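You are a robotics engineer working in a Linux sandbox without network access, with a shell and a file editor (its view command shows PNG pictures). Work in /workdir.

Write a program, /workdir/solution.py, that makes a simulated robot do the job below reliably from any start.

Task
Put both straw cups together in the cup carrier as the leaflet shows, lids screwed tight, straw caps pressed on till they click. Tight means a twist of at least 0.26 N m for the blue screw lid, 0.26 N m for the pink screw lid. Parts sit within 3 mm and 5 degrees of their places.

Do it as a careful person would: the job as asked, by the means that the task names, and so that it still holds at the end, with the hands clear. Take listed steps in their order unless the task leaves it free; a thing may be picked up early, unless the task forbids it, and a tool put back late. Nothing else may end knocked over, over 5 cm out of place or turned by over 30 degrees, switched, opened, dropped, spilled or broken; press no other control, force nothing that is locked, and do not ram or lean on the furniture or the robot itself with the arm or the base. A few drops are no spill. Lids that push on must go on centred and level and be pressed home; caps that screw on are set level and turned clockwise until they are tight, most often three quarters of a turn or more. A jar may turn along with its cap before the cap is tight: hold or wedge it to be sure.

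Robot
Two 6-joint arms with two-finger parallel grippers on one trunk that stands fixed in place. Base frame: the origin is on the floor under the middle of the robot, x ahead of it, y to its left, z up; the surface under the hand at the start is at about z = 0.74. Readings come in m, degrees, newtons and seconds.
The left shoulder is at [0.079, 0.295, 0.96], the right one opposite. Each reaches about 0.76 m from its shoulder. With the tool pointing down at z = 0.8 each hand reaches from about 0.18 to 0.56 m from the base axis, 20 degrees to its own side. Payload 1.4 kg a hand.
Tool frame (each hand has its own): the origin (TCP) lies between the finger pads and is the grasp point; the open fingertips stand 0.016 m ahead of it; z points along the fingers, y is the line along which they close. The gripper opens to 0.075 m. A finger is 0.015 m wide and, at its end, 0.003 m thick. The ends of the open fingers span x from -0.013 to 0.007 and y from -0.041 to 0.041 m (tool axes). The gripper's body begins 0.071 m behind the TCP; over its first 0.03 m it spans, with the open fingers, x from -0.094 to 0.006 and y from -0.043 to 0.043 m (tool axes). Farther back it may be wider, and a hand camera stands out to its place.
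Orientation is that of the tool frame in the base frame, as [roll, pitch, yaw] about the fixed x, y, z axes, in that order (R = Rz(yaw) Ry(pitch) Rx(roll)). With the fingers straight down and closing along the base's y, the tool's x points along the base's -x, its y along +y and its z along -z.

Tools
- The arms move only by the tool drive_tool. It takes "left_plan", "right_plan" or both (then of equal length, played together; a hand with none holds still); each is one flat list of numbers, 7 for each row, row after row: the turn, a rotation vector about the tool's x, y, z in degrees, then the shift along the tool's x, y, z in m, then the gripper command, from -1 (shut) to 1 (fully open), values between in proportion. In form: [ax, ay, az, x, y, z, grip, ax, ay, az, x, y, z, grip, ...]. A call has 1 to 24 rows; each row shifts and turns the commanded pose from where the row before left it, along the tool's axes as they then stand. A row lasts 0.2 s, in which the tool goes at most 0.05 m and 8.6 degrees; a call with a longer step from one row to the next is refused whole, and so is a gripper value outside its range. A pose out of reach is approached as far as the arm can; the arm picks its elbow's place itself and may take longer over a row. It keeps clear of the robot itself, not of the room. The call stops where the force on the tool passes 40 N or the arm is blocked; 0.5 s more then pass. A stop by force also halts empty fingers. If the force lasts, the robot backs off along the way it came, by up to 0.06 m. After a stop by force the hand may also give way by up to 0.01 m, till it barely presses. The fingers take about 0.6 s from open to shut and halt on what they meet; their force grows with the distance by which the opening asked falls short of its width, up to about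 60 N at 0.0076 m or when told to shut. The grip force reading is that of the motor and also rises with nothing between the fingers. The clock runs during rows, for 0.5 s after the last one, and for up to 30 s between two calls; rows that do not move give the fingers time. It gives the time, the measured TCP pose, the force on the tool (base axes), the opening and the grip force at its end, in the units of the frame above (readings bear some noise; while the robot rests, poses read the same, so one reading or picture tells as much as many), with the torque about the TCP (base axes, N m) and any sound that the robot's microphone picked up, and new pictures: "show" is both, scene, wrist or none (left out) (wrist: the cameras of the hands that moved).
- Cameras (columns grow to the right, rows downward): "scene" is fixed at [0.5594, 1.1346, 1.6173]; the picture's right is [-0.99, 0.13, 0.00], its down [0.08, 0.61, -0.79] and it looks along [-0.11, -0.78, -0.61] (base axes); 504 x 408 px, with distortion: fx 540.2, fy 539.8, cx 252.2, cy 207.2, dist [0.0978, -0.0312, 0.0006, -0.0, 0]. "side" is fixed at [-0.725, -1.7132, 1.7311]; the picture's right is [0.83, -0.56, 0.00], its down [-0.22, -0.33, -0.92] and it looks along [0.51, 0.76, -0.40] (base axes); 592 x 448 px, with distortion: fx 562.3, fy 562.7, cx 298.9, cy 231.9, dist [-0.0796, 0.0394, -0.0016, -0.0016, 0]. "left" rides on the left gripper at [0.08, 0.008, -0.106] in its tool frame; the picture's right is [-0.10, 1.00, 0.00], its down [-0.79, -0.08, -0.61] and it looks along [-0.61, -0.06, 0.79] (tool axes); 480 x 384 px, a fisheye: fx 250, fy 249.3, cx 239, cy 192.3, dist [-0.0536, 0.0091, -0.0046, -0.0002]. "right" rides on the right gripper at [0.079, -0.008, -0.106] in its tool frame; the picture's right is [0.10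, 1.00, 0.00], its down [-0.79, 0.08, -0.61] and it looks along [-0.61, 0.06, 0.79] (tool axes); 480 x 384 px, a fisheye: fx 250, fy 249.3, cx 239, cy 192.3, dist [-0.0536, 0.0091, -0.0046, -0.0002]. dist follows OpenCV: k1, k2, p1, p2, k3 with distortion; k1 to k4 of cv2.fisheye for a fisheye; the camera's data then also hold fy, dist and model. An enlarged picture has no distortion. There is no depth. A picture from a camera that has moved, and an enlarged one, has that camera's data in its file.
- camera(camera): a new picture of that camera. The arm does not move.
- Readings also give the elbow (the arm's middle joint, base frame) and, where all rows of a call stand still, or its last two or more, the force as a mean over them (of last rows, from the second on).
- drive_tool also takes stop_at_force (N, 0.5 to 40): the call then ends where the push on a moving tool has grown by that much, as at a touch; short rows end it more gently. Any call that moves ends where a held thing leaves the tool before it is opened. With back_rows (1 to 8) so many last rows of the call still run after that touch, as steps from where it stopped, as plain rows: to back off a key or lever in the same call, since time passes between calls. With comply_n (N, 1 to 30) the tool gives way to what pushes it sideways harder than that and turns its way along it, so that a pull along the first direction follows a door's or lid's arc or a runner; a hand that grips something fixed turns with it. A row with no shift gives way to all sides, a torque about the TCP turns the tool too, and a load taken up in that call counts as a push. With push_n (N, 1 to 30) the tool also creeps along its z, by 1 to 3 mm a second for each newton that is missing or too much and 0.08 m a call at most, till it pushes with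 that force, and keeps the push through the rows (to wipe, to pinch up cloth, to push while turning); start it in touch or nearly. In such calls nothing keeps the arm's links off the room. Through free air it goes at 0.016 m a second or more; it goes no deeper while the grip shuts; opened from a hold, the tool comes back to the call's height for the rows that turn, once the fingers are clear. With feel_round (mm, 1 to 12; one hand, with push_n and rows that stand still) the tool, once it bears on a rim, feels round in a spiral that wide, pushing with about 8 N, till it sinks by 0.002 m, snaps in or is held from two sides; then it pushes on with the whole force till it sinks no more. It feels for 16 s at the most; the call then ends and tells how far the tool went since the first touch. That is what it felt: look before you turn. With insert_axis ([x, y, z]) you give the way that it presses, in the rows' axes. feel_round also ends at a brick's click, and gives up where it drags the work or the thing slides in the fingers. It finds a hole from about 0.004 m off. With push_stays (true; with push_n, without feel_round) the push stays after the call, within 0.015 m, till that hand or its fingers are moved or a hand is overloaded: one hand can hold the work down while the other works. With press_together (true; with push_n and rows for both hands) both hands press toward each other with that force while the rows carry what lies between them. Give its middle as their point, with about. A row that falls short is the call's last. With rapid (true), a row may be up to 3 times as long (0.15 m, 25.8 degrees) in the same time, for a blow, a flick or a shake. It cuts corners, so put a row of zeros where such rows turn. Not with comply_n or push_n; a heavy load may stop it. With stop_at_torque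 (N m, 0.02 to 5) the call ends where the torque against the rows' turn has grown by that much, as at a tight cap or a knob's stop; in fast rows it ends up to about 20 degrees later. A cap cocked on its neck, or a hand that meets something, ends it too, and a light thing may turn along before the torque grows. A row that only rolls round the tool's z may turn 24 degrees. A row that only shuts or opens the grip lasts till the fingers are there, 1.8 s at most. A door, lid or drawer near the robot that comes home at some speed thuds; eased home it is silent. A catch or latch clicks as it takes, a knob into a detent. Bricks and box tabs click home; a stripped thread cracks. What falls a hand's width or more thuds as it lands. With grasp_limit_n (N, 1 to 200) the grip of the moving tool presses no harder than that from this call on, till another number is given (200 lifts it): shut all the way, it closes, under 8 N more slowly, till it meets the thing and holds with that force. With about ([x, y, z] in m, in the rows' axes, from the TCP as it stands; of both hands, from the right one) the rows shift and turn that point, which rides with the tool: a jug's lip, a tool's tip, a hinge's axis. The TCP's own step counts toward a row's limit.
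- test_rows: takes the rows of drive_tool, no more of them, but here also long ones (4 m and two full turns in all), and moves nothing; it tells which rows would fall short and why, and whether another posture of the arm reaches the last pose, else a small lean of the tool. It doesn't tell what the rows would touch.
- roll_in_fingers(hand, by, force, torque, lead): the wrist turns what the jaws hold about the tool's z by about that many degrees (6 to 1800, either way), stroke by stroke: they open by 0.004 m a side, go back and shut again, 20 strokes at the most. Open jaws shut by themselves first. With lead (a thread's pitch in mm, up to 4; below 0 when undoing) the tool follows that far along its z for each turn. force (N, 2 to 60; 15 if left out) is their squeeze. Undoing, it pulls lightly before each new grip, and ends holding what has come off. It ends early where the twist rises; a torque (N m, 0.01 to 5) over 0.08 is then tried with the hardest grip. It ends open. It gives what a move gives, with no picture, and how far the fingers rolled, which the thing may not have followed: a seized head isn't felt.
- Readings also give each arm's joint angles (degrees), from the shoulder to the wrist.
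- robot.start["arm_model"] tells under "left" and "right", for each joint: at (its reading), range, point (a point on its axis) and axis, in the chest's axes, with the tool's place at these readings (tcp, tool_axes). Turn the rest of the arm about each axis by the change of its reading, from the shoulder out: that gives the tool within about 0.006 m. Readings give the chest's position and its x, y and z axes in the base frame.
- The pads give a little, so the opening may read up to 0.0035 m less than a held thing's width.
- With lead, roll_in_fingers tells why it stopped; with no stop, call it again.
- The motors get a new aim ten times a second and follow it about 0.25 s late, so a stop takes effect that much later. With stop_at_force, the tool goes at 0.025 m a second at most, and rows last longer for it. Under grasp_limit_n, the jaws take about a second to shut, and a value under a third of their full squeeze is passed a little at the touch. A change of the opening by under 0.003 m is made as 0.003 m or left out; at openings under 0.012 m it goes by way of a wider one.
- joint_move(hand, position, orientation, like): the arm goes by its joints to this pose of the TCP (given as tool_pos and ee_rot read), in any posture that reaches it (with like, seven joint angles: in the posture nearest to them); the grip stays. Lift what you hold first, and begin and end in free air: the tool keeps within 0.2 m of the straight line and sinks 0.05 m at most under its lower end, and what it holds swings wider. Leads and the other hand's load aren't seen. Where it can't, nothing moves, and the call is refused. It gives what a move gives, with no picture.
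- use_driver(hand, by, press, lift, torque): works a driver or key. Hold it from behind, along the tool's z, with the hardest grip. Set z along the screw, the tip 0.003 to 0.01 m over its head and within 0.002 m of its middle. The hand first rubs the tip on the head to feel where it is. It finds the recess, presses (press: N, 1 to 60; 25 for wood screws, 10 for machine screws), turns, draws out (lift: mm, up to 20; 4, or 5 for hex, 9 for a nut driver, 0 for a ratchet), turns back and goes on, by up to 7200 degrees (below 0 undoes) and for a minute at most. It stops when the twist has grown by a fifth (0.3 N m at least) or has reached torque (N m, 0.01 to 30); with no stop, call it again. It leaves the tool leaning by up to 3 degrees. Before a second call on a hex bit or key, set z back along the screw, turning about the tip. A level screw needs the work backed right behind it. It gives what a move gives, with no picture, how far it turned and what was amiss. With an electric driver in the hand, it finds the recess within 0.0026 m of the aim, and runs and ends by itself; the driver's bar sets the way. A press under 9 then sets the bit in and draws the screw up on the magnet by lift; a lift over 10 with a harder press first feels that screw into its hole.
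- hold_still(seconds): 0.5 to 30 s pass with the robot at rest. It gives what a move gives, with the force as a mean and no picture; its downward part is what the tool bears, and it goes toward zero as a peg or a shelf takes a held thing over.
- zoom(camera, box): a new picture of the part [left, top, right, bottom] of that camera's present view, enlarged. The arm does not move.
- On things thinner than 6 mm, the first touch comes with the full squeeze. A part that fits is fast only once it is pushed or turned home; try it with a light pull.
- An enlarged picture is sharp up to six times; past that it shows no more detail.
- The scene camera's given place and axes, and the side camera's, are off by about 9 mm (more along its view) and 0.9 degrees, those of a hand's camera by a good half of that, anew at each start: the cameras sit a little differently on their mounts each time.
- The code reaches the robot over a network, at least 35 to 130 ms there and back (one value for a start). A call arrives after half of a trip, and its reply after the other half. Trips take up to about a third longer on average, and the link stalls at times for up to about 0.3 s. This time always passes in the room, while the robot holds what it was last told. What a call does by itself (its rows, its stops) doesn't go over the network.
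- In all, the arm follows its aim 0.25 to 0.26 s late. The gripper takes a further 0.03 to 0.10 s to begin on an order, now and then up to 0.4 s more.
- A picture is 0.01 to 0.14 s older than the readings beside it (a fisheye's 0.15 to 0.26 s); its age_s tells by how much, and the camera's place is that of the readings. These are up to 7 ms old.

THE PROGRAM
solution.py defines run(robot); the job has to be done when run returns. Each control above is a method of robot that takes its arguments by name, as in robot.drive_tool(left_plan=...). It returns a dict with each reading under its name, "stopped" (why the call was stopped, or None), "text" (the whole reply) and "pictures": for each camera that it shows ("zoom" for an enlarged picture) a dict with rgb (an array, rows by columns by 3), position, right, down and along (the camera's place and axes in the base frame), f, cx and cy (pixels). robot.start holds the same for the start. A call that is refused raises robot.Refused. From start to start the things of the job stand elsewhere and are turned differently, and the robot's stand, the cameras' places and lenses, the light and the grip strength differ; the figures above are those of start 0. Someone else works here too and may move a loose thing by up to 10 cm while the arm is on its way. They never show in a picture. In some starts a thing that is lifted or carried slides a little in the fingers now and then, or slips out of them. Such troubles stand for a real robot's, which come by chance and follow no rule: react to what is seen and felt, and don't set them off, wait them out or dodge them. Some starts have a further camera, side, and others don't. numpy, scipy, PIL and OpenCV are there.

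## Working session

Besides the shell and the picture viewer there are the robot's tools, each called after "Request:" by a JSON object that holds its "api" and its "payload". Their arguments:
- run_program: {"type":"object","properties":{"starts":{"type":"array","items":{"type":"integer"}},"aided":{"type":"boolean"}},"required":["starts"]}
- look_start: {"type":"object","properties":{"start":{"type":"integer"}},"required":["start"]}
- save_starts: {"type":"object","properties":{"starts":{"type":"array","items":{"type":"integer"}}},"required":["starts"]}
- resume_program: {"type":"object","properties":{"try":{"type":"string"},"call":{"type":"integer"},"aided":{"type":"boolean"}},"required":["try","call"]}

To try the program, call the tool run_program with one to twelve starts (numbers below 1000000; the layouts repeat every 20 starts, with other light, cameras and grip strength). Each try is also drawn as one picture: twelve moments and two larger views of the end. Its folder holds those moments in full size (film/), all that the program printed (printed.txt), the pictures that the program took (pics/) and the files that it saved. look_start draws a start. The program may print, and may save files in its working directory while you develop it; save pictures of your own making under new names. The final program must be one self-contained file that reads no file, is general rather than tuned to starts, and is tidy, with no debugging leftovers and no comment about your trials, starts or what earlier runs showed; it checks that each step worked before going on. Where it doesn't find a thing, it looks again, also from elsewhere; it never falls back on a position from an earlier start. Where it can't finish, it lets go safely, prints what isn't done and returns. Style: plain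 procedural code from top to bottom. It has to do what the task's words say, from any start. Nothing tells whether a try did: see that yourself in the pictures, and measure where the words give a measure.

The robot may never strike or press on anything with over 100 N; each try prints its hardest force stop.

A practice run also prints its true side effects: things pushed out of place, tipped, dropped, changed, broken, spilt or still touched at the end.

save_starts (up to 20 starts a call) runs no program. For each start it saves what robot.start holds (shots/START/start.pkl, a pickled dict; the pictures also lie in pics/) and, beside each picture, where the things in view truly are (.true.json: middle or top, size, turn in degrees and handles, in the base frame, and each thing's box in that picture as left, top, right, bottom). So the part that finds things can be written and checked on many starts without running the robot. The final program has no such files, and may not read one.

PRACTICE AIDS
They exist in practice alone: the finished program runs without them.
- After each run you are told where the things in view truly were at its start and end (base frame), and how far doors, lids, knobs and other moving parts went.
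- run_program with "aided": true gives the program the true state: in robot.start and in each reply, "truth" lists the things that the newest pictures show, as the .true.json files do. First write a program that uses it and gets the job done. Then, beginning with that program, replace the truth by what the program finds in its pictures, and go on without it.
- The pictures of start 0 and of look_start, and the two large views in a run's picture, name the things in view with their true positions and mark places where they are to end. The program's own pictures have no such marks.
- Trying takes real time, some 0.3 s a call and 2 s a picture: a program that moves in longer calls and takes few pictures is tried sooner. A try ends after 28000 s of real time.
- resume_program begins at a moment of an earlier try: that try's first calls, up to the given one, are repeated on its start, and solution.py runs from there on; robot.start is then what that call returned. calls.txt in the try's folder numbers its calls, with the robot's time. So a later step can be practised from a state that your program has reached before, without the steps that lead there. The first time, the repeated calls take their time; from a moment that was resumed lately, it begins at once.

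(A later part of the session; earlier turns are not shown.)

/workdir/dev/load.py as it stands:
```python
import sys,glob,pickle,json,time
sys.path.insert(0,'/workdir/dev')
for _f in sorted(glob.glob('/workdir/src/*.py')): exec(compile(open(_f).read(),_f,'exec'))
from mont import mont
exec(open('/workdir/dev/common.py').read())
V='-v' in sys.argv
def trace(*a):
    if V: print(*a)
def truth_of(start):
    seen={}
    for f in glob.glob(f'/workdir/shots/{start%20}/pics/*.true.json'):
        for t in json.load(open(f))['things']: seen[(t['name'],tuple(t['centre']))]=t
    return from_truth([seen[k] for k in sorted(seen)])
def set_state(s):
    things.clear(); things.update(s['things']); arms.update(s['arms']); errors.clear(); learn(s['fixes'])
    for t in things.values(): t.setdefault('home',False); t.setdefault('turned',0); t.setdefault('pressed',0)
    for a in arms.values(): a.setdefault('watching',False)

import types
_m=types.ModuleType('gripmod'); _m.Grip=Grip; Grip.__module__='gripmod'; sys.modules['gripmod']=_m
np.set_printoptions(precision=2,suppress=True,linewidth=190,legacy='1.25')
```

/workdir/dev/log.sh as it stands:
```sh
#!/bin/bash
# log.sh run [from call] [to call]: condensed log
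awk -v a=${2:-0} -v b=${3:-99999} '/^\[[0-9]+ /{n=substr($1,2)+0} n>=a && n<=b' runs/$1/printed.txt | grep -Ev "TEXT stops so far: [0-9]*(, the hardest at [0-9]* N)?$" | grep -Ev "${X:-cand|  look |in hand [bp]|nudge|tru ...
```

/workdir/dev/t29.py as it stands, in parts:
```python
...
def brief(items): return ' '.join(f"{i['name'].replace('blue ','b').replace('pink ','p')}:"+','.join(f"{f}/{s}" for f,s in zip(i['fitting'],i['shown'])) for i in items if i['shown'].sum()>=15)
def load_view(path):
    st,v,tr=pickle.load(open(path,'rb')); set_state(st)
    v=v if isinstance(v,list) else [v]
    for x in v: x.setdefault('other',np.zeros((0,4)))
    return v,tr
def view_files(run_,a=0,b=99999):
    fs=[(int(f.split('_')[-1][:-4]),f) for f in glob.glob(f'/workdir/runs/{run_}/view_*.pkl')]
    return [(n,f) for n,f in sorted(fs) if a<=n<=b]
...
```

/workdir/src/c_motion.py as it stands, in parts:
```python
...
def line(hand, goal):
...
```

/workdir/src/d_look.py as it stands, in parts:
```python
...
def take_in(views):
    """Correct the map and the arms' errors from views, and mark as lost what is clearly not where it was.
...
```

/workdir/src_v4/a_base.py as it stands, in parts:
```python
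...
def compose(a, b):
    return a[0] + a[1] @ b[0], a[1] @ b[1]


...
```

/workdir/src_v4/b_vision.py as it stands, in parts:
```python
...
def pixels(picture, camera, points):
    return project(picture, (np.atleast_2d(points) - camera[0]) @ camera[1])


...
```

```bash
cd /workdir; X="zzz" W=190 dev/log.sh 023_start67 535 550; grep "cand blue cap" runs/023_start67/printed.txt | head -8; cat dev/t51.py; ls runs/023_start67/view_5[3-5]*
```

```text
[535 658s]   look r innov [-0.   0.   0.4 -0.7 -0.4 -0.3] carrier:188/1.0 stand:159/0.8 bcap:86/0.6 pcap:68/0.8 bbumper:60/0.4 pbumper:59/0.5 bcup:20/0.2 pcup:14/0.9 blid:80/1.0 plid:98/0.9 
[535 658s]   look l innov [-0.   0.2 -0.2 -0.   1.   0.7] carrier:13/0.0 pcap:64/0.7 pbumper:13/0.6 pcup:20/0.8 blid:16/1.0 plid:145/0.9 bstraw:49/1.0 pstraw:148/0.7 
[535 658s] STATE pink straw False
        truth pink straw [0.369, -0.115] z0.777 yaw -27 t0
[535 658s] settled? pink straw [0.37 0.83 0.06] 0.3 0.3
[535 658s] STATE pink straw True
        truth pink straw [0.369, -0.115] z0.777 yaw -27 t0
[540 672s]   look l innov [ 0.1  0.  -0.1 -0.3  0.7  0.6] stand:123/0.8 pcap:61/0.7 LOST ['blue cap']
[540 672s]    cand blue cap None [0.63 0.07 0.75] [-0.95 -0.3  -0.  ] 0.59 [78]
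[540 672s]    cand blue cap None [0.63 0.07 0.75] [-0.95 -0.3   0.  ] 0.59 [77]
[540 672s]    cand blue cap None [0.6  0.07 0.75] [ 0.94  0.34 -0.  ] 0.42 [120]
[540 672s]    cand blue cap None [0.6  0.07 0.75] [ 0.95  0.31 -0.  ] 0.41 [120]
[540 672s]    cand blue cap None [0.62 0.07 0.74] [0. 0. 1.] 0.27 [77]
[540 672s]    cand blue cap None [0.62 0.08 0.75] [ 0.2  -0.98 -0.  ] 0.25 [118]
[540 672s]    cand blue cap None [0.61 0.06 0.75] [-0.38  0.93  0.  ] 0.24 [81]
[540 672s] plan blue cap 16.8 'left', 0.015, tilt=-55) -180 None
[543 680s]   look l innov [ 0.1  0.2  0.  -0.4  1.  -3.8] stand:72/0.8 bcap:40/0.7 
[545 682s]   look l innov [ 0.1  0.1  0.  -0.1 -0.1  0.2] stand:48/0.7 
blue cap: it is not where it was
[550 688s]   look l innov [-0.  -0.1 -0.   0.3  0.6 -0.8] stand:106/0.7 pcap:62/0.7 LOST ['blue cap']
[550 688s]    cand blue cap None [0.63 0.07 0.75] [-0.96 -0.3   0.  ] 0.62 [76]
[550 688s]    cand blue cap None [0.61 0.07 0.75] [0.95 0.3  0.  ] 0.42 [128]
[550 688s]    cand blue cap None [0.61 0.07 0.75] [0.96 0.29 0.  ] 0.41 [128]
[550 688s]    cand blue cap None [0.61 0.07 0.75] [ 0.48 -0.88  0.  ] 0.31 [120]
[550 688s]    cand blue cap None [0.62 0.08 0.75] [ 0.26 -0.97  0.  ] 0.29 [116]
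[550 688s]    cand blue cap None [0.62 0.07 0.74] [0. 0. 1.] 0.27 [77]
[550 688s]    cand blue cap None [0.61 0.07 0.76] [ 0. -0. -1.] 0.25 [131]
[550 688s] plan blue cap 17.0 'left', 0.015, tilt=-55) -180 None
[15 14s]    cand blue cap None [0.6  0.07 0.75] [0.96 0.27 0.  ] 0.64 [61 60 63 60]
[15 14s]    cand blue cap None [0.62 0.07 0.75] [-0.94 -0.34  0.  ] 0.64 [36 38 34 33]
[15 14s]    cand blue cap None [0.62 0.08 0.75] [-0.94 -0.34  0.  ] 0.64 [35 39 34 33]
[15 14s]    cand blue cap None [0.62 0.07 0.75] [-0.94 -0.33  0.  ] 0.63 [34 39 34 33]
[15 14s]    cand blue cap None [0.6  0.07 0.75] [0.96 0.29 0.  ] 0.62 [61 60 63 60]
[15 14s]    cand blue cap None [0.6  0.07 0.75] [0.96 0.28 0.  ] 0.62 [61 60 63 60]
[15 14s]    cand blue cap None [0.6  0.07 0.75] [0.91 0.41 0.  ] 0.61 [60 60 64 61]
[15 14s]    cand blue cap None [0.6  0.07 0.75] [ 0.91  0.41 -0.  ] 0.6 [60 60 64 61]
exec(open('/workdir/dev/t29.py').read())
tiles=[]
for n in sys.argv[2:]:
    if n[0]=='-': continue
    vs,tr=load_view(f'/workdir/runs/{sys.argv[1]}/view_{int(n.rstrip("zw")):03d}.pkl'); take_in(vs); items=LAST['items']; print(n,brief(items))
    tiles+=[marked(v,k,items,480) for v in vs for k in range(len(v['pictures'])) if not(n[-1]=='z' and k==0) and not(n[-1]=='w' and k>0)]
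mont(tiles,'/workdir/v/s.jpg',min(len(tiles),2 if len(tiles)==4 else 3),480)
runs/023_start67/view_535.pkl
runs/023_start67/view_540.pkl
runs/023_start67/view_543.pkl
runs/023_start67/view_545.pkl
runs/023_start67/view_550.pkl
runs/023_start67/view_553.pkl
runs/023_start67/view_555.pkl
```

```bash
cd /workdir; sed -n 110,440p src/b_vision.py
```

```text
    edges, eye = edge_cache[key], 1000 * R.T @ (eye - p)
    view = unit(eye - edges[:, :3])
    a, b = (view * edges[:, 9:12]).sum(1), (view * edges[:, 12:15]).sum(1)
    edges = [edges[np.where(edges[:, 16] > 0, a * b < 0, a > 0.2)]]
    profile = PROFILE.get(kind, [])
    for (radius, low), (radius_above, high) in zip(profile, profile[1:]):
        if radius == radius_above and np.hypot(*eye[:2]) > 1.3 * radius:
            count = int(max(3, min(high - low, 60) / 2.5))
            heights = low + (high - low) * (np.arange(count) + 0.5) / count
            if kind == "basket" and thing.get("held"):
                heights = heights[(heights < SLOTS[0]) | (heights > SLOTS[1])]
            for sign in (-1, 1):
                turn = np.arctan2(eye[1], eye[0]) + sign * np.arccos(radius / np.hypot(*eye[:2]))
                radial = np.array([np.cos(turn), np.sin(turn), 0])
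                edges.append(samples(radius * radial + np.outer(heights, UP), UP, -radial,
                                     CHANNEL[thing["colour"]], radial, radial))
    edges = np.vstack(edges)
    return (p + edges[:, :3] @ (thing.get("squeeze", np.eye(3)) @ R).T / 1000, edges[:, 3:6] @ R.T,
            edges[:, 6:9] @ R.T, edges[:, 15].astype(int), edges[:, 16] > 0, edges[:, 17])


def solids(kind):
    """A thing as cylinders (radius, low, high) or as one box (low corner, high corner)."""
    if kind in PROFILE:
        profile = PROFILE[kind]
        return [((r0 + r1) / 2000, z0 / 1000, z1 / 1000)
                for (r0, z0), (r1, z1) in zip(profile, profile[1:]) if z1 > z0]
    if kind == "leaflet":
        return [(np.array([-LEAFLET[0], 0, -6]) / 1000, np.array([LEAFLET[0], LEAFLET[1], 0]) / 1000)]
    size = np.array(CARRIER if kind == "carrier" else STAND) / 1000
    return [(size * [-1, -1, 0], size)]


def middle(thing):
    kind = thing["kind"]
    return point_on(thing["pose"], PROFILE[kind][-1][1] / 2000 if kind in PROFILE else 0.008)


def hidden(points, eye, among):
    """Which points have one of these things between them and the eye."""
    covered, sights, skin = np.zeros(len(points), bool), unit(points - eye), 0.0005
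    for thing in among:
        toward = middle(thing) - eye
        near = np.flatnonzero(sights @ toward > np.sqrt(max(0, toward @ toward - EXTENT[thing["kind"]] ** 2)))
        if not len(near):
            continue
        p, R = thing["pose"]
        R = np.linalg.solve(thing["squeeze"], R) if "squeeze" in thing else R
        start, ray = (points[near] - p) @ R, (eye - points[near]) @ R + 1e-9
        for solid in solids(thing["kind"]):
            if len(solid) == 2:
                a, b = (solid[0] + skin - start) / ray, (solid[1] - skin - start) / ray
                enter, leave = np.minimum(a, b).max(1), np.maximum(a, b).min(1)
            else:
                radius, low, high = solid
                a, b = (low + skin / 2 - start[:, 2]) / ray[:, 2], (high - skin / 2 - start[:, 2]) / ray[:, 2]
                run = (ray[:, :2] ** 2).sum(1)
                closest = -(start[:, :2] * ray[:, :2]).sum(1) / run
                half = np.sqrt(np.maximum(closest ** 2 - ((start[:, :2] ** 2).sum(1) - (radius - skin) ** 2) / run, 0))
                enter = np.maximum(np.minimum(a, b), closest - half)
                leave = np.minimum(np.maximum(a, b), closest + half)
            covered[near] |= np.minimum(leave, 1) > np.maximum(enter, 0) + 1e-6
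    return covered


def behind_spheres(points, eye, spheres):
    sights, toward = points - eye, spheres[:, :3] - eye
    nearest = np.clip(unit(sights) @ toward.T, 0, np.linalg.norm(sights, axis=1)[:, None])
    return ((toward ** 2).sum(1) - 2 * nearest * (unit(sights) @ toward.T) + nearest ** 2 < spheres[:, 3] ** 2).any(1)


# ---------------------------------------------------------------- pictures

def nominal_mount(hand):
    s = SIDE[hand]
    return CAMERA_AT * [1, s, 1], about("z", 90 + 5.6 * s) @ about("x", -37.74)


def project(picture, points):
    """Pixels of points given in the camera's frame."""
    x, y, z = points.T
    if picture.get("model") == "fisheye":
        off = np.hypot(x, y) + 1e-12
        turn = np.minimum(np.arctan2(off, z), 1.6)
        scale = turn * np.polyval([*picture["dist"][::-1], 1], turn ** 2) / off
    else:
        scale = 1 / np.maximum(z, 1e-3)
    return np.c_[picture["f"] * x * scale + picture["cx"], picture.get("fy", picture["f"]) * y * scale + picture["cy"]]


def pixels(picture, camera, points):
    return project(picture, (np.atleast_2d(points) - camera[0]) @ camera[1])


def on_level(picture, camera, at, height):
    """Where the rays through pixels of a fisheye picture meet a level plane."""
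    x, y = (at[:, 0] - picture["cx"]) / picture["f"], (at[:, 1] - picture["cy"]) / picture["fy"]
    turn = off = np.hypot(x, y) + 1e-9
    for _ in range(5):
        turn = off / np.polyval([*picture["dist"][::-1], 1], turn ** 2)
    rays = np.c_[np.sin(turn) * x / off, np.sin(turn) * y / off, np.cos(turn)] @ camera[1].T
    return camera[0] + rays * (height - camera[0][2]) / np.minimum(rays[:, 2:], -1e-3)


def finger_points(outline, gap, side):
    return (np.array(outline) + [0, 500 * gap, 0]) * [1, side, 1] / 1000


def free_pixels(picture, mount, gap):
    """Where a picture shows neither the hand's own gripper nor the lens's dark corners."""
    height, width = picture["rgb"].shape[:2]
    free = np.full((height, width), 255, np.uint8)
    if picture.get("model") == "fisheye":
        v, u = np.mgrid[:height, :width]
        free[np.hypot(u - picture["cx"], v - picture["cy"]) > 236] = 0
    body = np.array([(x, y, z) for x in (0.008, -0.09) for y in (-0.05, 0, 0.05) for z in (-0.068, -0.13)])
    parts = [body]
    for side in (-1, 1):
        edge, base = finger_points(FINGER_EDGE, gap, side), finger_points(FINGER_BASE, gap, side)
        parts += [edge, np.vstack([edge[[0, 3, 4]], base])]
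    for part in parts:
        part = (part[:, None] + np.linspace(0, 1, 5)[:, None, None, None] * (part - part[:, None])).reshape(-1, 3)
        hull = cv2.convexHull(np.clip(pixels(picture, mount, part), -8000, 8000).astype(np.int32))
        cv2.fillConvexPoly(free, hull, 0)
    margin = 2 * int(1.5 + picture["f"] / 200) + 1
    return cv2.erode(free, np.ones((margin, margin), np.uint8), borderValue=0) > 0


def glare(rgb):
    """How near pixels are to being burnt out, from 0 to 1."""
    return np.clip((rgb.mean(-1) - 205) / 40, 0, 1)


def prepare(picture, hand, gap):
    """A picture with even colours and a mask of the pixels that show the room."""
    arm = arms[hand]
    image = cv2.GaussianBlur(picture["rgb"].astype(np.float32), (0, 0), 0.7 if picture["f"] < 400 else 1.1)
    return dict(picture, image=image * (1 + (arm["balance"] - 1) * (1 - glare(image))[..., None]),
                free=free_pixels(picture, arm["mount"], gap))


def tones(rgb):
    """How blue, how pink, how bright and how wood-coloured pixels are; a part's edge steps by about 1."""
    r, g, b = np.moveaxis(rgb, -1, 0)
    total, washed = r + g + b + 30, 1 + 1.7 * glare(rgb)
    return np.stack([np.clip((b - r) / total / 0.25, 0, 1),
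                     np.clip((r - g + np.minimum(b - g, 0)) / total / 0.09 * washed, 0, np.clip(r / 25 - 1, 0, 1)),
                     np.log(r + g + 20) / 0.22,
                     np.clip(np.minimum(r - b, 2.2 * (g - b)) / total / 0.28, 0, 1.5)], -1)


def find_edges(picture, at, inward, channel, faint, reach):
    """Along each line across an expected edge, the offset of the best step of the right kind.

    At a faint edge, which has its own colour behind it, any step in the shading will do.
    """
    offsets = np.arange(-np.ceil(reach) - 3, np.ceil(reach) + 3.1, 0.5)
    line = (at[:, None] + inward[:, None] * offsets[:, None]).astype(np.float32)
    rgb = cv2.remap(picture["image"], line[..., 0], line[..., 1], cv2.INTER_LINEAR, borderMode=cv2.BORDER_REPLICATE)
    free = cv2.remap(picture["free"].view(np.uint8), line[..., 0], line[..., 1], cv2.INTER_NEAREST)[:, 4:-4] > 0
    row = np.arange(len(at))
    tone = tones(rgb)[row, :, channel]
    change = rgb[:, 8:] - rgb[:, :-8]
    shading = np.linalg.norm(change, axis=2) / (np.linalg.norm(rgb[:, 4:-4], axis=2) + 40) / 0.07
    step = np.where(faint[:, None], np.minimum(shading, 0.8), np.clip(tone[:, 8:] - tone[:, :-8], 0, 1.5))
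    slope = ((rgb[:, 5:-3] - rgb[:, 3:-5]) * unit(change)).sum(2)
    offsets, peak = offsets[4:-4], np.zeros(step.shape, bool)
    peak[:, 1:-1] = (slope[:, 1:-1] >= slope[:, :-2]) & (slope[:, 1:-1] > np.maximum(slope[:, 2:], 1.5))
    score = peak * free * (step > 0.3) * step * np.exp(-0.5 * (offsets / reach) ** 2)
    best = np.clip(score.argmax(1), 1, len(offsets) - 2)
    before, top, after = (slope[row, best + k] for k in (-1, 0, 1))
    offset = offsets[best] + 0.25 * np.clip((before - after) / np.minimum(before - 2 * top + after, -1e-6), -1, 1)
    return offset, np.minimum(step[row, best], 1) * (score[row, best] > 0)


def measure(picture, camera, edges, reach):
    """Match edges in a picture: which are in view, their offsets and strengths, and d(offset)/d(point)."""
    points, along, inward, channel, faint = edges
    at = pixels(picture, camera, points)
    height, width = picture["free"].shape
    u, v = np.round(at).astype(int).T
    seen = picture["free"][np.clip(v, 0, height - 1), np.clip(u, 0, width - 1)]
    seen &= (points - camera[0]) @ camera[1][:, 2] > 0.02
    if not seen.any():
        return seen, np.zeros(0), np.zeros(0), np.zeros((0, 3))
    at = at[seen]
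    slopes = np.stack([pixels(picture, camera, points[seen] + d) - at for d in 1e-5 * np.eye(3)], 2) / 1e-5
    tangent = unit(np.einsum("nij,nj->ni", slopes, along[seen]))
    normal = np.c_[tangent[:, 1], -tangent[:, 0]]
    normal *= np.where(np.einsum("ni,nij,nj->n", normal, slopes, inward[seen]) < 0, -1, 1)[:, None]
    offset, strength = find_edges(picture, at, normal, channel[seen], faint[seen], reach)
    return seen, offset, strength, np.einsum("ni,nij->nj", normal, slopes)


def narrowing(widest):
    return [reach for reach in (22, 16, 12, 9, 7, 5, 4, 3, 2.5) if reach <= widest] + [2, 2]


def match(view, items, blockers, reach):
    """All matches of the items' edges in a view: points, owners, offsets, strengths and slopes."""
    camera = compose(view["tool"], view["mount"])
    parts = [edges_of(item, camera[0]) for item in items]
    owner = np.concatenate([np.full(len(part[0]), i) for i, part in enumerate(parts)])
    points, along, inward, channel, outline, grain = (np.concatenate(column) for column in zip(*parts))
    among, faint, found = [*items, *blockers], np.zeros(len(points), bool), []
    clear = ~hidden(points, camera[0], among) & ~behind_spheres(points, camera[0], view["other"])
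    for colour in {item["colour"] for item in items}:
        own = np.flatnonzero(clear & outline & (channel == CHANNEL[colour]))
        beyond = camera[0] + 3 * (points[own] - 0.0005 * unit(inward[own]) - camera[0])
        faint[own] = hidden(beyond, camera[0], [thing for thing in among if thing["colour"] == colour])
    if reach > 3:
        clear &= (grain == 1) & ~(faint & np.array([bool(item.get("tied")) for item in items])[owner])
    grain = np.where(faint, FAINT_GRAIN, grain) / np.linalg.norm(points - camera[0], axis=1)
    for picture in view["pictures"]:
        zoom = max(1, picture["f"] / 250) ** (0.9 if reach > 3 else 0.6)
        use = np.flatnonzero(clear & (grain * picture["f"] > 1))
        seen, offset, strength, slope = measure(picture, camera, [a[use] for a in (points, along, inward, channel, faint)], reach * zoom)
        found.append((points[use[seen]], owner[use[seen]], offset / zoom, strength, slope / zoom))
    return [np.concatenate(column) for column in zip(*found)]


def pivot_of(item):
    return point_on(item["pose"], item.get("pivot", 0))


def leverage(points, slope, pivot):
    """How the offsets at some points change with a twist about a pivot."""
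    return np.c_[np.cross(points - pivot, slope), slope]


def prior_of(doubt, items):
    """The information on the tools' twists, the items' twists and how much thicker each item looks than it is."""
    blocks = [doubt] + [item["doubt"] for item in items] + [SWELL ** 2 * np.eye(len(items))]
    prior = block_diag(*[np.linalg.inv(block + 1e-12 * np.eye(len(block))) for block in blocks])
    own, index = np.eye(len(prior)), {item.get("name"): len(doubt) + 6 * i for i, item in enumerate(items)}
    for item, base in product(items, items):
        if item.get("tied") and item["on"] == base["name"]:
            a, b = index[item["name"]], index[base["name"]]
            own[a:a + 2, b:b + 2] = -np.eye(2)
            own[a + 3:a + 6, b:b + 6] = np.c_[skew(pivot_of(item) - pivot_of(base)), -np.eye(3)]
    return own.T @ prior @ own


def fit(views, doubt, items, widest, blockers=()):
    """Fit the views' tool poses and the items' poses to the pictures, in place.

    doubt is the covariance of the tools about their "expected" poses. Each item is a thing with a covariance of its
    own under "doubt"; a "held" one moves with the first tool, a "tied" one with what it is on. The items get "shown"
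    (edge samples in each view) and "fitting" (those of them that fit). Returns the covariance after the fit.
    """
    first, last = 6 * len(views), 6 * len(views) + 6 * len(items)
    prior = prior_of(doubt, items)
    riding = np.array([bool(item.get("held")) for item in items])
    total = np.r_[np.ravel([twist_between(view["expected"], view["tool"]) for view in views]), np.zeros(7 * len(items))]
    for reach in narrowing(widest):
        pivots, rows = np.array([pivot_of(item) for item in items]), []
        for v, view in enumerate(views):
            points, owner, offset, strength, slope = match(view, items, blockers, reach)
            J, each, scale = np.zeros((len(points), len(prior))), np.arange(len(points)), np.linalg.norm(slope, axis=1)
            J[:, :6] = leverage(points, slope, views[0]["tool"][0]) * riding[owner, None]
            J[:, 6 * v:6 * v + 6] -= leverage(points, slope, view["tool"][0])
            J[each[:, None], first + 6 * owner[:, None] + np.arange(6)] = leverage(points, slope, pivots[owner])
            J[each, last + owner] = -scale
            noise = (0.2 + 0.04 * reach) ** 2 + (0.0001 * scale) ** 2
            crowd = np.maximum(1, np.bincount(owner, minlength=len(items))[owner] / 30)
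            rows.append((J, offset, strength / noise / crowd, owner * len(views) + v))
        J, offset, weight, group = (np.concatenate(column) for column in zip(*rows))
        step = np.zeros(len(prior))
        for width in (1, 0.6, 0.4, 0.3, 0.3):
            robust = weight / (1 + ((offset - J @ step) / (width * reach)) ** 2) ** 2
            information = J.T @ (J * robust[:, None]) + prior
            step = np.linalg.solve(information, J.T @ (robust * offset) - prior @ total)
        total[:last] += step[:last]
        before = views[0]["tool"]
        for view, twist in zip(views, step[:first].reshape(-1, 6)):
            view["tool"] = twisted(view["tool"], twist)
        for item, pivot, twist, rides in zip(items, pivots, step[first:last].reshape(-1, 6), riding):
            turn = rot(twist[:3])
            item["pose"] = pivot + twist[3:] + turn @ (item["pose"][0] - pivot), turn @ item["pose"][1]
            if rides:
                item["pose"] = compose(views[0]["tool"], compose(inverse(before), item["pose"]))
    fitting = (weight > 0) & (abs(offset - J @ step) < 1)
    for key, which in (("shown", group), ("fitting", group[fitting])):
        for item, counts in zip(items, np.bincount(which, minlength=len(items) * len(views)).reshape(len(items), -1)):
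            item[key] = counts
    return np.linalg.inv(information)[:last, :last]


def support(item):
    return item["fitting"].sum() / max(1, item["shown"].sum())


def finger_edges(gap):
    rows = []
    for side in (-1, 1):
        corners = finger_points(FINGER_EDGE, gap, side)
        inside = corners[[0, 1, 3, 4]].mean(0)
        for a, b, count in zip(corners, corners[1:], (24, 6, 10, 24)):
            points = a + np.outer((np.arange(count) + 0.5) / count, b - a)
            rows.append(np.c_[points, np.tile(unit(b - a), (count, 1)), points - inside])
    rows = np.vstack(rows)
    return rows[:, :3], rows[:, 3:6], rows[:, 6:], np.full(len(rows), CHANNEL["white"]), np.zeros(len(rows), bool)


def calibrate_camera(hand, pictures, gap):
    """Find the camera's colour cast, and its true place on the hand from the open fingers."""
    mount = nominal_mount(hand)
    free = free_pixels(pictures[0], mount, gap)
    free[170:] = False
    grey = np.median(np.concatenate([picture["rgb"][free] for picture in pictures]), axis=0)
    arms[hand]["balance"] = (grey.mean() / grey).astype(np.float32)
    brightest = np.max([picture["rgb"] for picture in pictures], axis=0).astype(np.float32)
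    image = cv2.GaussianBlur(np.minimum(brightest, 0.8 * grey.mean()), (0, 0), 0.7)
    picture = dict(pictures[0], image=image, free=np.ones(free.shape, bool))
    edges, total = finger_edges(gap), np.zeros(6)
    prior = np.diag(np.r_[np.radians([0.35] * 3), [0.004] * 3] ** -2.0)
    for reach in narrowing(16):
        seen, offset, strength, slope = measure(picture, mount, edges, reach)
        J, step = -leverage(edges[0][seen], slope, mount[0]), np.zeros(6)
        for width in (1, 0.6, 0.4, 0.3):
            weight = strength / (1 + ((offset - J @ step) / (width * reach)) ** 2) / (0.25 * reach) ** 2
            step = np.linalg.solve(J.T @ (J * weight[:, None]) + prior, J.T @ (weight * offset) - prior @ total)
        mount, total = twisted(mount, step), total + step
    arms[hand]["mount"] = mount
    return np.mean((strength > 0) & (abs(offset) < 1))
```

```bash
cd /workdir; export OMP_NUM_THREADS=1 OPENBLAS_NUM_THREADS=1; cat dev/t29.py | head -40; python3 - <<'P'
exec(open('/workdir/dev/t29.py').read())
tiles=[]
for n in (540,543,545):
    vs,tr=load_view(f'/workdir/runs/023_start67/view_{n}.pkl')
    tiles+=[Image.fromarray(p['rgb']) if 'Image' in globals() else p['rgb'] for v in vs for p in v['raw']]
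from PIL import Image
o=Image.new('RGB',(1500,800))
for i,t in enumerate(tiles):
    im=t if isinstance(t,Image.Image) else Image.fromarray(t); im=im.rotate(180); im.thumbnail((500,400)); o.paste(im,(500*(i//2),400*(i%2)))
o.save('/workdir/v/s.jpg',quality=90)
P
```

```text
exec(open('/workdir/dev/load.py').read())
_fit=fit; LAST={}
def fit(views,doubt,items,*a):
    r=_fit(views,doubt,items,*a); LAST['items']=items
    if V and len(items)>1:
        print('   fit',a[0],*[(lambda d:np.r_[np.degrees(d[:3]),1000*d[3:]].round(1))(twist_between(v['expected'],v['tool'])) for v in views],brief(items))
    return r
def brief(items): return ' '.join(f"{i['name'].replace('blue ','b').replace('pink ','p')}:"+','.join(f"{f}/{s}" for f,s in zip(i['fitting'],i['shown'])) for i in items if i['shown'].sum()>=15)
def load_view(path):
    st,v,tr=pickle.load(open(path,'rb')); set_state(st)
    v=v if isinstance(v,list) else [v]
    for x in v: x.setdefault('other',np.zeros((0,4)))
    return v,tr
def view_files(run_,a=0,b=99999):
    fs=[(int(f.split('_')[-1][:-4]),f) for f in glob.glob(f'/workdir/runs/{run_}/view_*.pkl')]
    return [(n,f) for n,f in sorted(fs) if a<=n<=b]
def marked(v,k,items,size=480,crop=None):
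    pic=v['pictures'][k]; cam=compose(v['tool'],v['mount'])
    P,own,off,st,sl=match(dict(v,pictures=[pic]),items,[],2)
    h,w=pic['rgb'].shape[:2]; c,r=crop or (np.array([w,h])/2,max(h,w)/2); sc=size/2/r
    M=np.array([[sc,0,size/2-c[0]*sc],[0,sc,size/2-c[1]*sc]]); im=cv2.warpAffine(pic['rgb'][:,:,::-1].copy(),M,(size,size),flags=cv2.INTER_CUBIC)
    for u,o,g in zip(pixels(pic,cam,P),off,st): cv2.circle(im,tuple(np.round((M@[*u,1])*16).astype(int)),18,(0,255,0) if g>0 and abs(o)<1 else (255,0,0),-1,cv2.LINE_AA,4)
    return im
```

View /workdir/v/s.jpg

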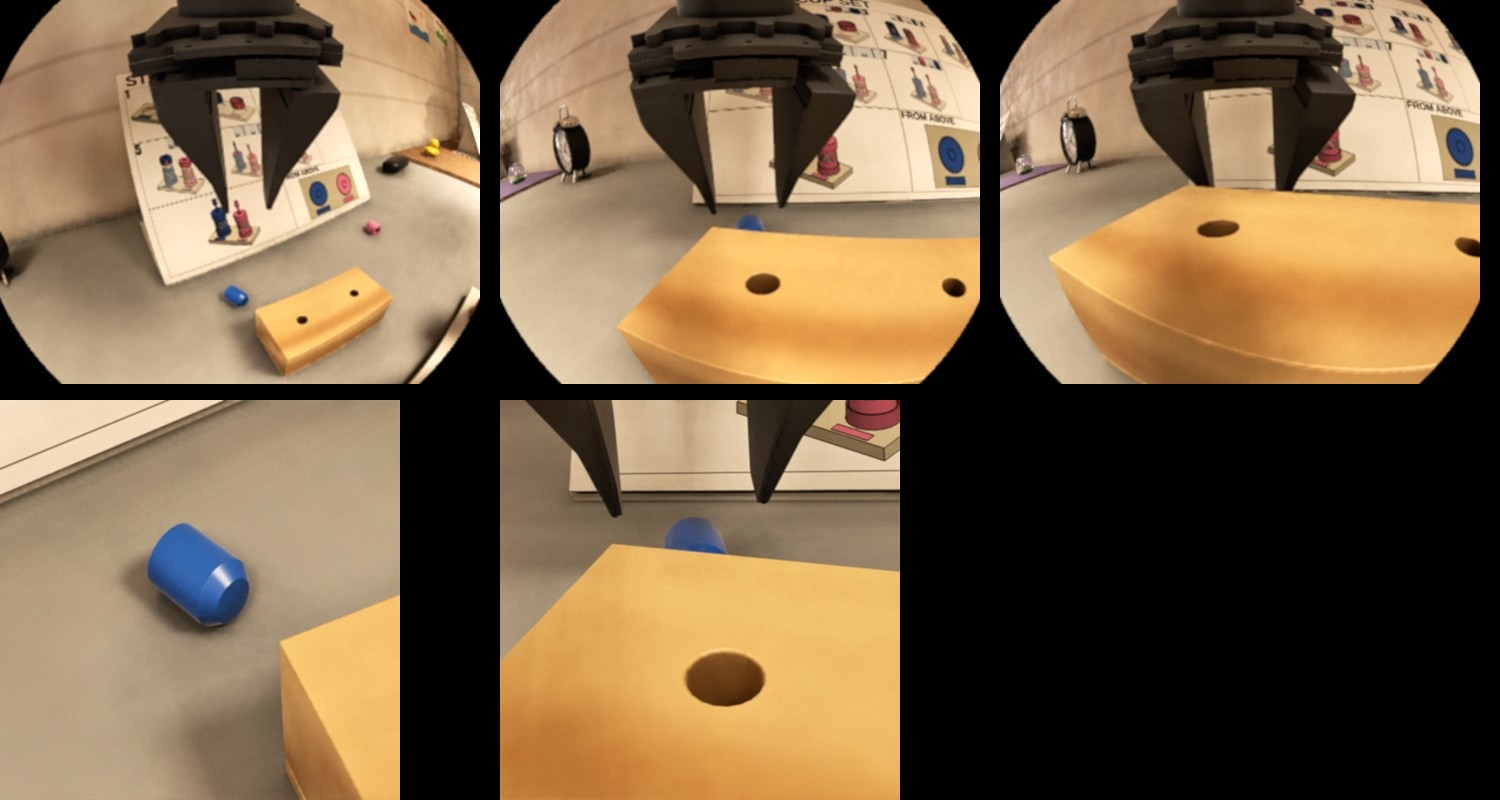

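```bash
cd /workdir; export OMP_NUM_THREADS=1 OPENBLAS_NUM_THREADS=1; python3 dev/t51.py 023_start63 29w 191 194 202z 207z
```

```text
29w carrier:282/301 stand:54/61 bbumper:128/167 bcup:89/102 pbumper:84/108 pbasket:41/104 pcap:25/36
191 pbasket:106/199
194 pbasket:35/96
202z bcap:55/56 pbasket:18/41 pcup:126/152
207z bcap:56/58 pbasket:17/40 pcup:113/157
```

View /workdir/v/s.jpg

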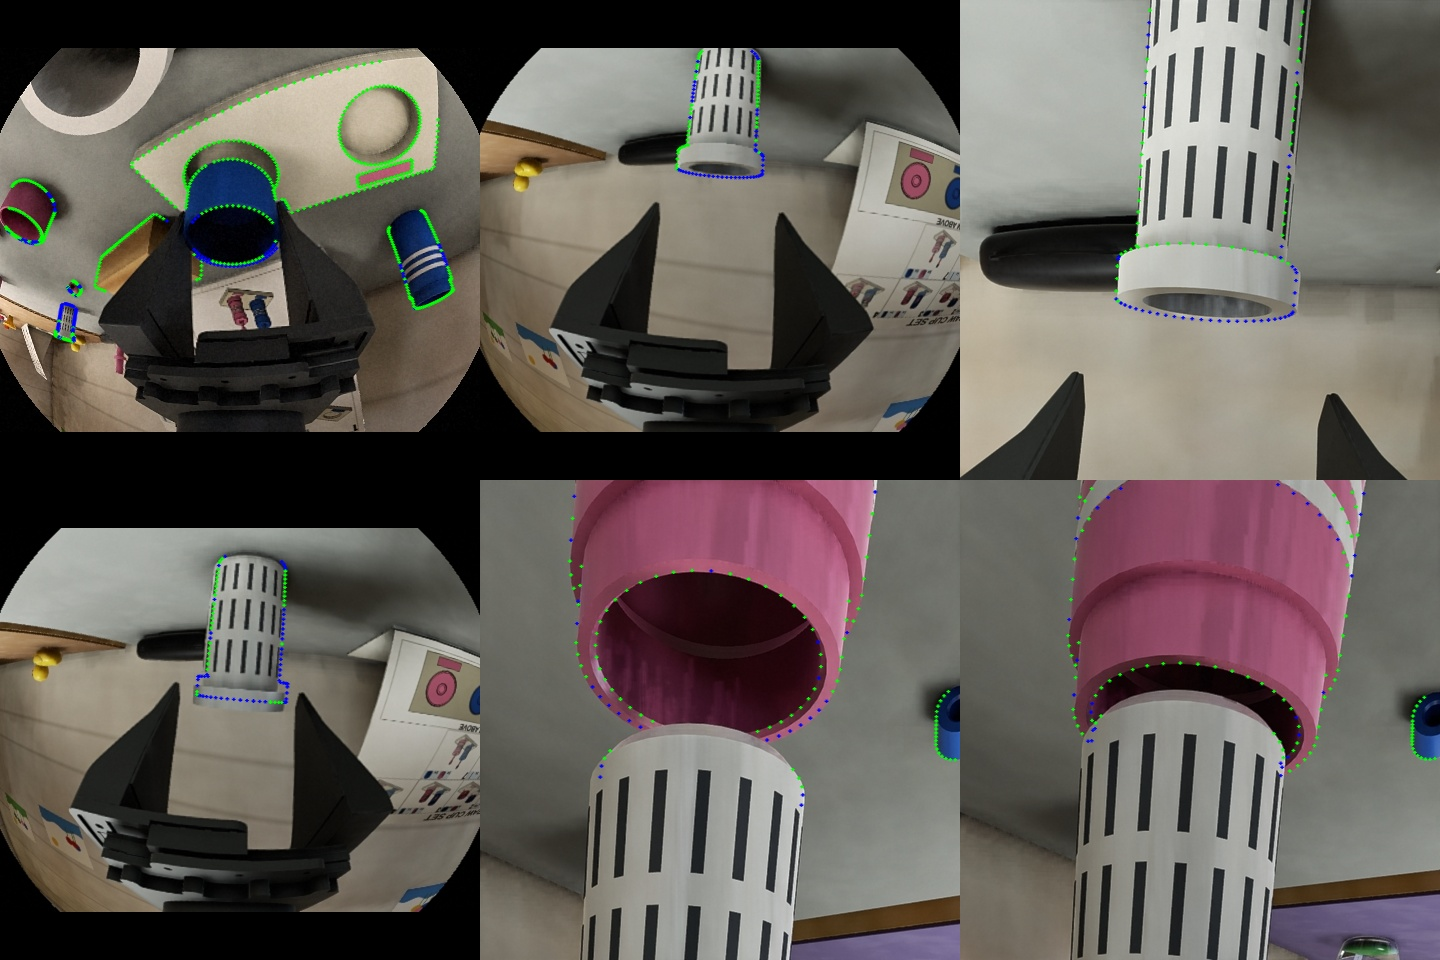

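```bash
cd /workdir; X="cand|nudge|STATE|stand by|innov" W=215 dev/log.sh 023_start67 146 198 | sed 's/blue bumper[^|]*| //; s/| fruit basket \[0.42[^|]*//'; X="cand|nudge|STATE|stand by|innov" W=215 dev/log.sh 023_start67 321 364 | sed 's/pink bumper[^|]*| //'; grep -o "pbasket:[0-9/.]*\|bbasket:[0-9/.]*" runs/023_start67/printed.txt | head -70 | tr '\n' ' '
```

```text
        truth pink cup [0.364, -0.116] z0.749 yaw -106 t0
[146 175s] settled? pink cup [ 0.01 -0.21 -0.35] 0.4 0.4
        truth pink cup [0.364, -0.116] z0.749 yaw -106 t0
[146 175s] plan blue basket 0.0 'left', 0.075, tilt=10) 0 None
[158 191s]    in hand blue basket 0.66 [120] 0 -25
[161 195s]    in hand blue basket 0.65 [96] 0 -25
[161 195s]    missing {'pink basket': (array([24]), 0.0)}
[161 195s] align blue basket [-6.03 -1.89 13.19] 0.8
        truth blue cup [0.367, -0.01] z0.749 yaw -88 t0 | fruit basket [0.363, -0.014] z0.855 yaw 82 t1 
[168 202s] align blue basket [-1.52 -1.12  2.64] 0.5
        truth blue cup [0.367, -0.01] z0.749 yaw -88 t0 | fruit basket [0.366, -0.012] z0.845 yaw 85 t1 
[173 206s] align blue basket [ 1.49 -0.61  5.45] 0.2
        truth blue cup [0.367, -0.01] z0.749 yaw -88 t0 | fruit basket [0.37, -0.012] z0.848 yaw 85 t1 
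[178 210s] align blue basket [-0.37  1.02  5.  ] 0.3
        truth blue cup [0.367, -0.01] z0.749 yaw -88 t0 | fruit basket [0.368, -0.01] z0.848 yaw 87 t1 
[183 214s] align blue basket [ 1.12 -1.15  6.71] 0.3
        truth blue cup [0.367, -0.01] z0.749 yaw -88 t0 | fruit basket [0.369, -0.012] z0.85 yaw 88 t1 
[190 220s] entering blue basket [-0.42  0.11 -4.8 ] [-1.5  1.1  0.2]
        truth blue cup [0.367, -0.01] z0.749 yaw -88 t0 | fruit basket [0.368, -0.011] z0.838 yaw 88 t2 
[193 222s]    missing {'pink basket': (array([28]), 0.21)}
[193 222s] entering blue basket [  0.6   -1.29 -14.53] [ 4.6 -4.1  1.4]
        truth blue cup [0.367, -0.01] z0.749 yaw -87 t0 | fruit basket [0.368, -0.011] z0.829 yaw 83 t1 
[194 224s] down blue basket [ 0.31 -3.69  4.02] [0.1 0.2 2.8]
        truth fruit basket [0.367, -0.01] z0.773 yaw 82 t0 
[198 228s] settled? blue basket [ 0.71  0.12 -0.85] 0.2 0.2
        truth fruit basket [0.367, -0.01] z0.773 yaw 82 t0 
[198 228s] plan pink basket 0.0 'right', 0.075, tilt=10) -30 None
        truth blue screw lid [0.365, -0.012] z0.83 yaw 19 t0
[321 412s] settled? blue lid [ 0.2  -0.03  0.46] 0.0 0.0
        truth blue screw lid [0.365, -0.012] z0.83 yaw 19 t0
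[321 412s] plan pink lid 2.6 'right', 0.012, tilt=-10) 0 None
[334 430s]    in hand pink lid 0.71 [167] 0 -25
[337 434s]    in hand pink lid 0.78 [155] 0 0
[337 434s] align pink lid [-0.44  2.79 11.32] 1.1
        truth pink cup [0.364, -0.116] z0.749 yaw -106 t0 | pink screw lid [0.366, -0.113] z0.861 yaw -41 t2
[342 438s] align pink lid [0.38 0.09 5.36] 0.5
        truth pink cup [0.364, -0.116] z0.749 yaw -106 t0 | pink screw lid [0.366, -0.117] z0.855 yaw -41 t1
[345 440s] entering pink lid [-0.99 -1.61 -6.13] [-2.2 -1.6  0.2]
        truth pink cup [0.364, -0.116] z0.749 yaw -106 t1 | pink screw lid [0.363, -0.119] z0.843 yaw -41 t1
[346 442s] down pink lid [ 0.83  0.47 12.67] [4.1 2.8 5. ]
[347 444s] down pink lid [ 0.74  0.42 12.16] [4.  2.1 9.5]
[350 445s]    in hand pink lid 0.81 [155] 0 0
[350 445s] align pink lid [-3.64 -2.52 15.29] 0.6
        truth pink cup [0.364, -0.116] z0.749 yaw -107 t0 | pink screw lid [0.363, -0.118] z0.866 yaw -41 t1
[353 447s] align pink lid [-0.44  1.12  2.24] 0.2
        truth pink cup [0.364, -0.116] z0.749 yaw -107 t0 | pink screw lid [0.364, -0.116] z0.853 yaw -41 t1
[356 448s] align pink lid [ 0.35 -0.22  2.15] 0.2
        truth pink cup [0.364, -0.116] z0.749 yaw -107 t0 | pink screw lid [0.364, -0.117] z0.853 yaw -42 t1
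[359 450s] entering pink lid [-1.09 -1.07 -6.16] [-2.4 -0.5  1. ]
        truth pink cup [0.364, -0.116] z0.749 yaw -107 t0 | pink screw lid [0.363, -0.118] z0.844 yaw -42 t1
[360 452s] down pink lid [0.14 0.47 6.32] [ 0.3 -0.5  2.6]
        truth pink screw lid [0.365, -0.115] z0.836 yaw -39 t0
[364 456s] settled? pink lid [0.72 2.2  5.94] 0.5 0.5
[364 456s] screw 'right', 0.012, tilt=10) 500 280
bbasket:30/0.8 bbasket:24/0.9 bbasket:132/0.4 bbasket:130/0.4 bbasket:118/0.4 bbasket:93/0.4 bbasket:131/0.4 bbasket:280/0.8 bbasket:136/0.8 bbasket:120/0.7 bbasket:94/0.6 bbasket:102/0.6 pbasket:57/0.4 bbasket:101/0.6 pbasket:76/0.4 bbasket:102/0.6 pbasket:109/0.4 bbasket:100/0.7 pbasket:129/0.3 bbasket:85/0.5 pbasket:112/0.4 bbasket:87/0.5 bbasket:146/0.9 pbasket:277/0.8 pbasket:137/0.8 pbasket:125/0.6 pbasket:98/0.8 bbasket:81/1.0 pbasket:109/0.8 bbasket:81/0.9 pbasket:101/0.8 bbasket:81/1.0 pbasket:95/0.9 bbasket:72/1.0 pbasket:98/0.9 bbasket:72/1.0 bbasket:38/1.0 pbasket:141/1.0 pbasket:41/0.5 pbasket:13/1.0 pbasket:40/0.9 bbasket:46/0.5 pbasket:67/0.9 bbasket:21/0.9 pbasket:51/0.9 pbasket:42/1.0 pbasket:37/1.0 pbasket:80/0.9 pbasket:82/0.9 pbasket:82/0.9 pbasket:82/0.9 pbasket:82/1.0 pbasket:82/0.9 pbasket:82/0.7 pbasket:45/1.0 pbasket:65/1.0 pbasket:45/1.0 pbasket:20/0.9 
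```

```bash
cd /workdir; export OMP_NUM_THREADS=1 OPENBLAS_NUM_THREADS=1; cat > dev/t56.py <<'P'
exec(open('/workdir/dev/t29.py').read())
tiles=[]
for run_,n,name in (('023_start67',152,'blue basket'),('023_start67',168,'blue basket'),('023_start63',155,'blue basket'),('023_start63',172,'blue basket'),('023_start63',207,'pink basket'),('023_start67',202,'pink basket')):
    fs=view_files(run_,n-2,n+3)
    vs,tr=load_view(fs[0][1]); take_in(vs); it=[i for i in LAST['items'] if i['name']==name][0]; v=vs[0]; cam=compose(v['tool'],v['mount']); pic=v['pictures'][-1]
    p,R=it['pose']; e=R.T@(cam[0]-p); a0=np.arctan2(e[1],e[0])
    A,Z=np.meshgrid(a0+np.radians(np.linspace(-75,75,250)),np.arange(0,80,.1)[::-1]+.0)
    P=np.c_[19*np.cos(A.ravel()),19*np.sin(A.ravel()),Z.ravel()]/1000@R.T+p
    uv=pixels(pic,cam,P).astype(np.float32).reshape(800,250,2)
    im=cv2.remap(pic['rgb'][:,:,::-1].copy(),uv[...,0],uv[...,1],cv2.INTER_LINEAR)
    g=im[:,60:190].mean(2); prof=(np.percentile(g,8,axis=1)/(np.percentile(g,80,axis=1)+1))[::-1]; d=prof<.62
    print(fs[0][0],name,brief([it]),np.flatnonzero(np.diff(d*1))/10)
    for z in range(0,80,10): cv2.line(im,(0,799-z*10),(8,799-z*10),(0,0,255))
    tiles.append(im)
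cv2.imwrite('/workdir/v/s.jpg',np.hstack(tiles))
P
python3 dev/t56.py
```

```text
150 blue basket bbasket:230/280 [ 7.6 22.3 27.6 42.3 47.6 62.6]
168 blue basket bbasket:65/102 [ 2.2  7.2 22.5 27.3 42.7 47.5 63.  74.4]
155 blue basket bbasket:204/265 [ 1.9  2.3  7.  22.4 27.1 42.5 47.3 62.7]
172 blue basket bbasket:65/73 [ 2.8  7.6 22.9 27.7 43.  47.8]
207 pink basket pbasket:17/40 [ 1.9  8.2 24.2 28.8]
202 pink basket pbasket:225/277 [ 7.2 21.7 27.2 41.6 47.1 60.8]
```

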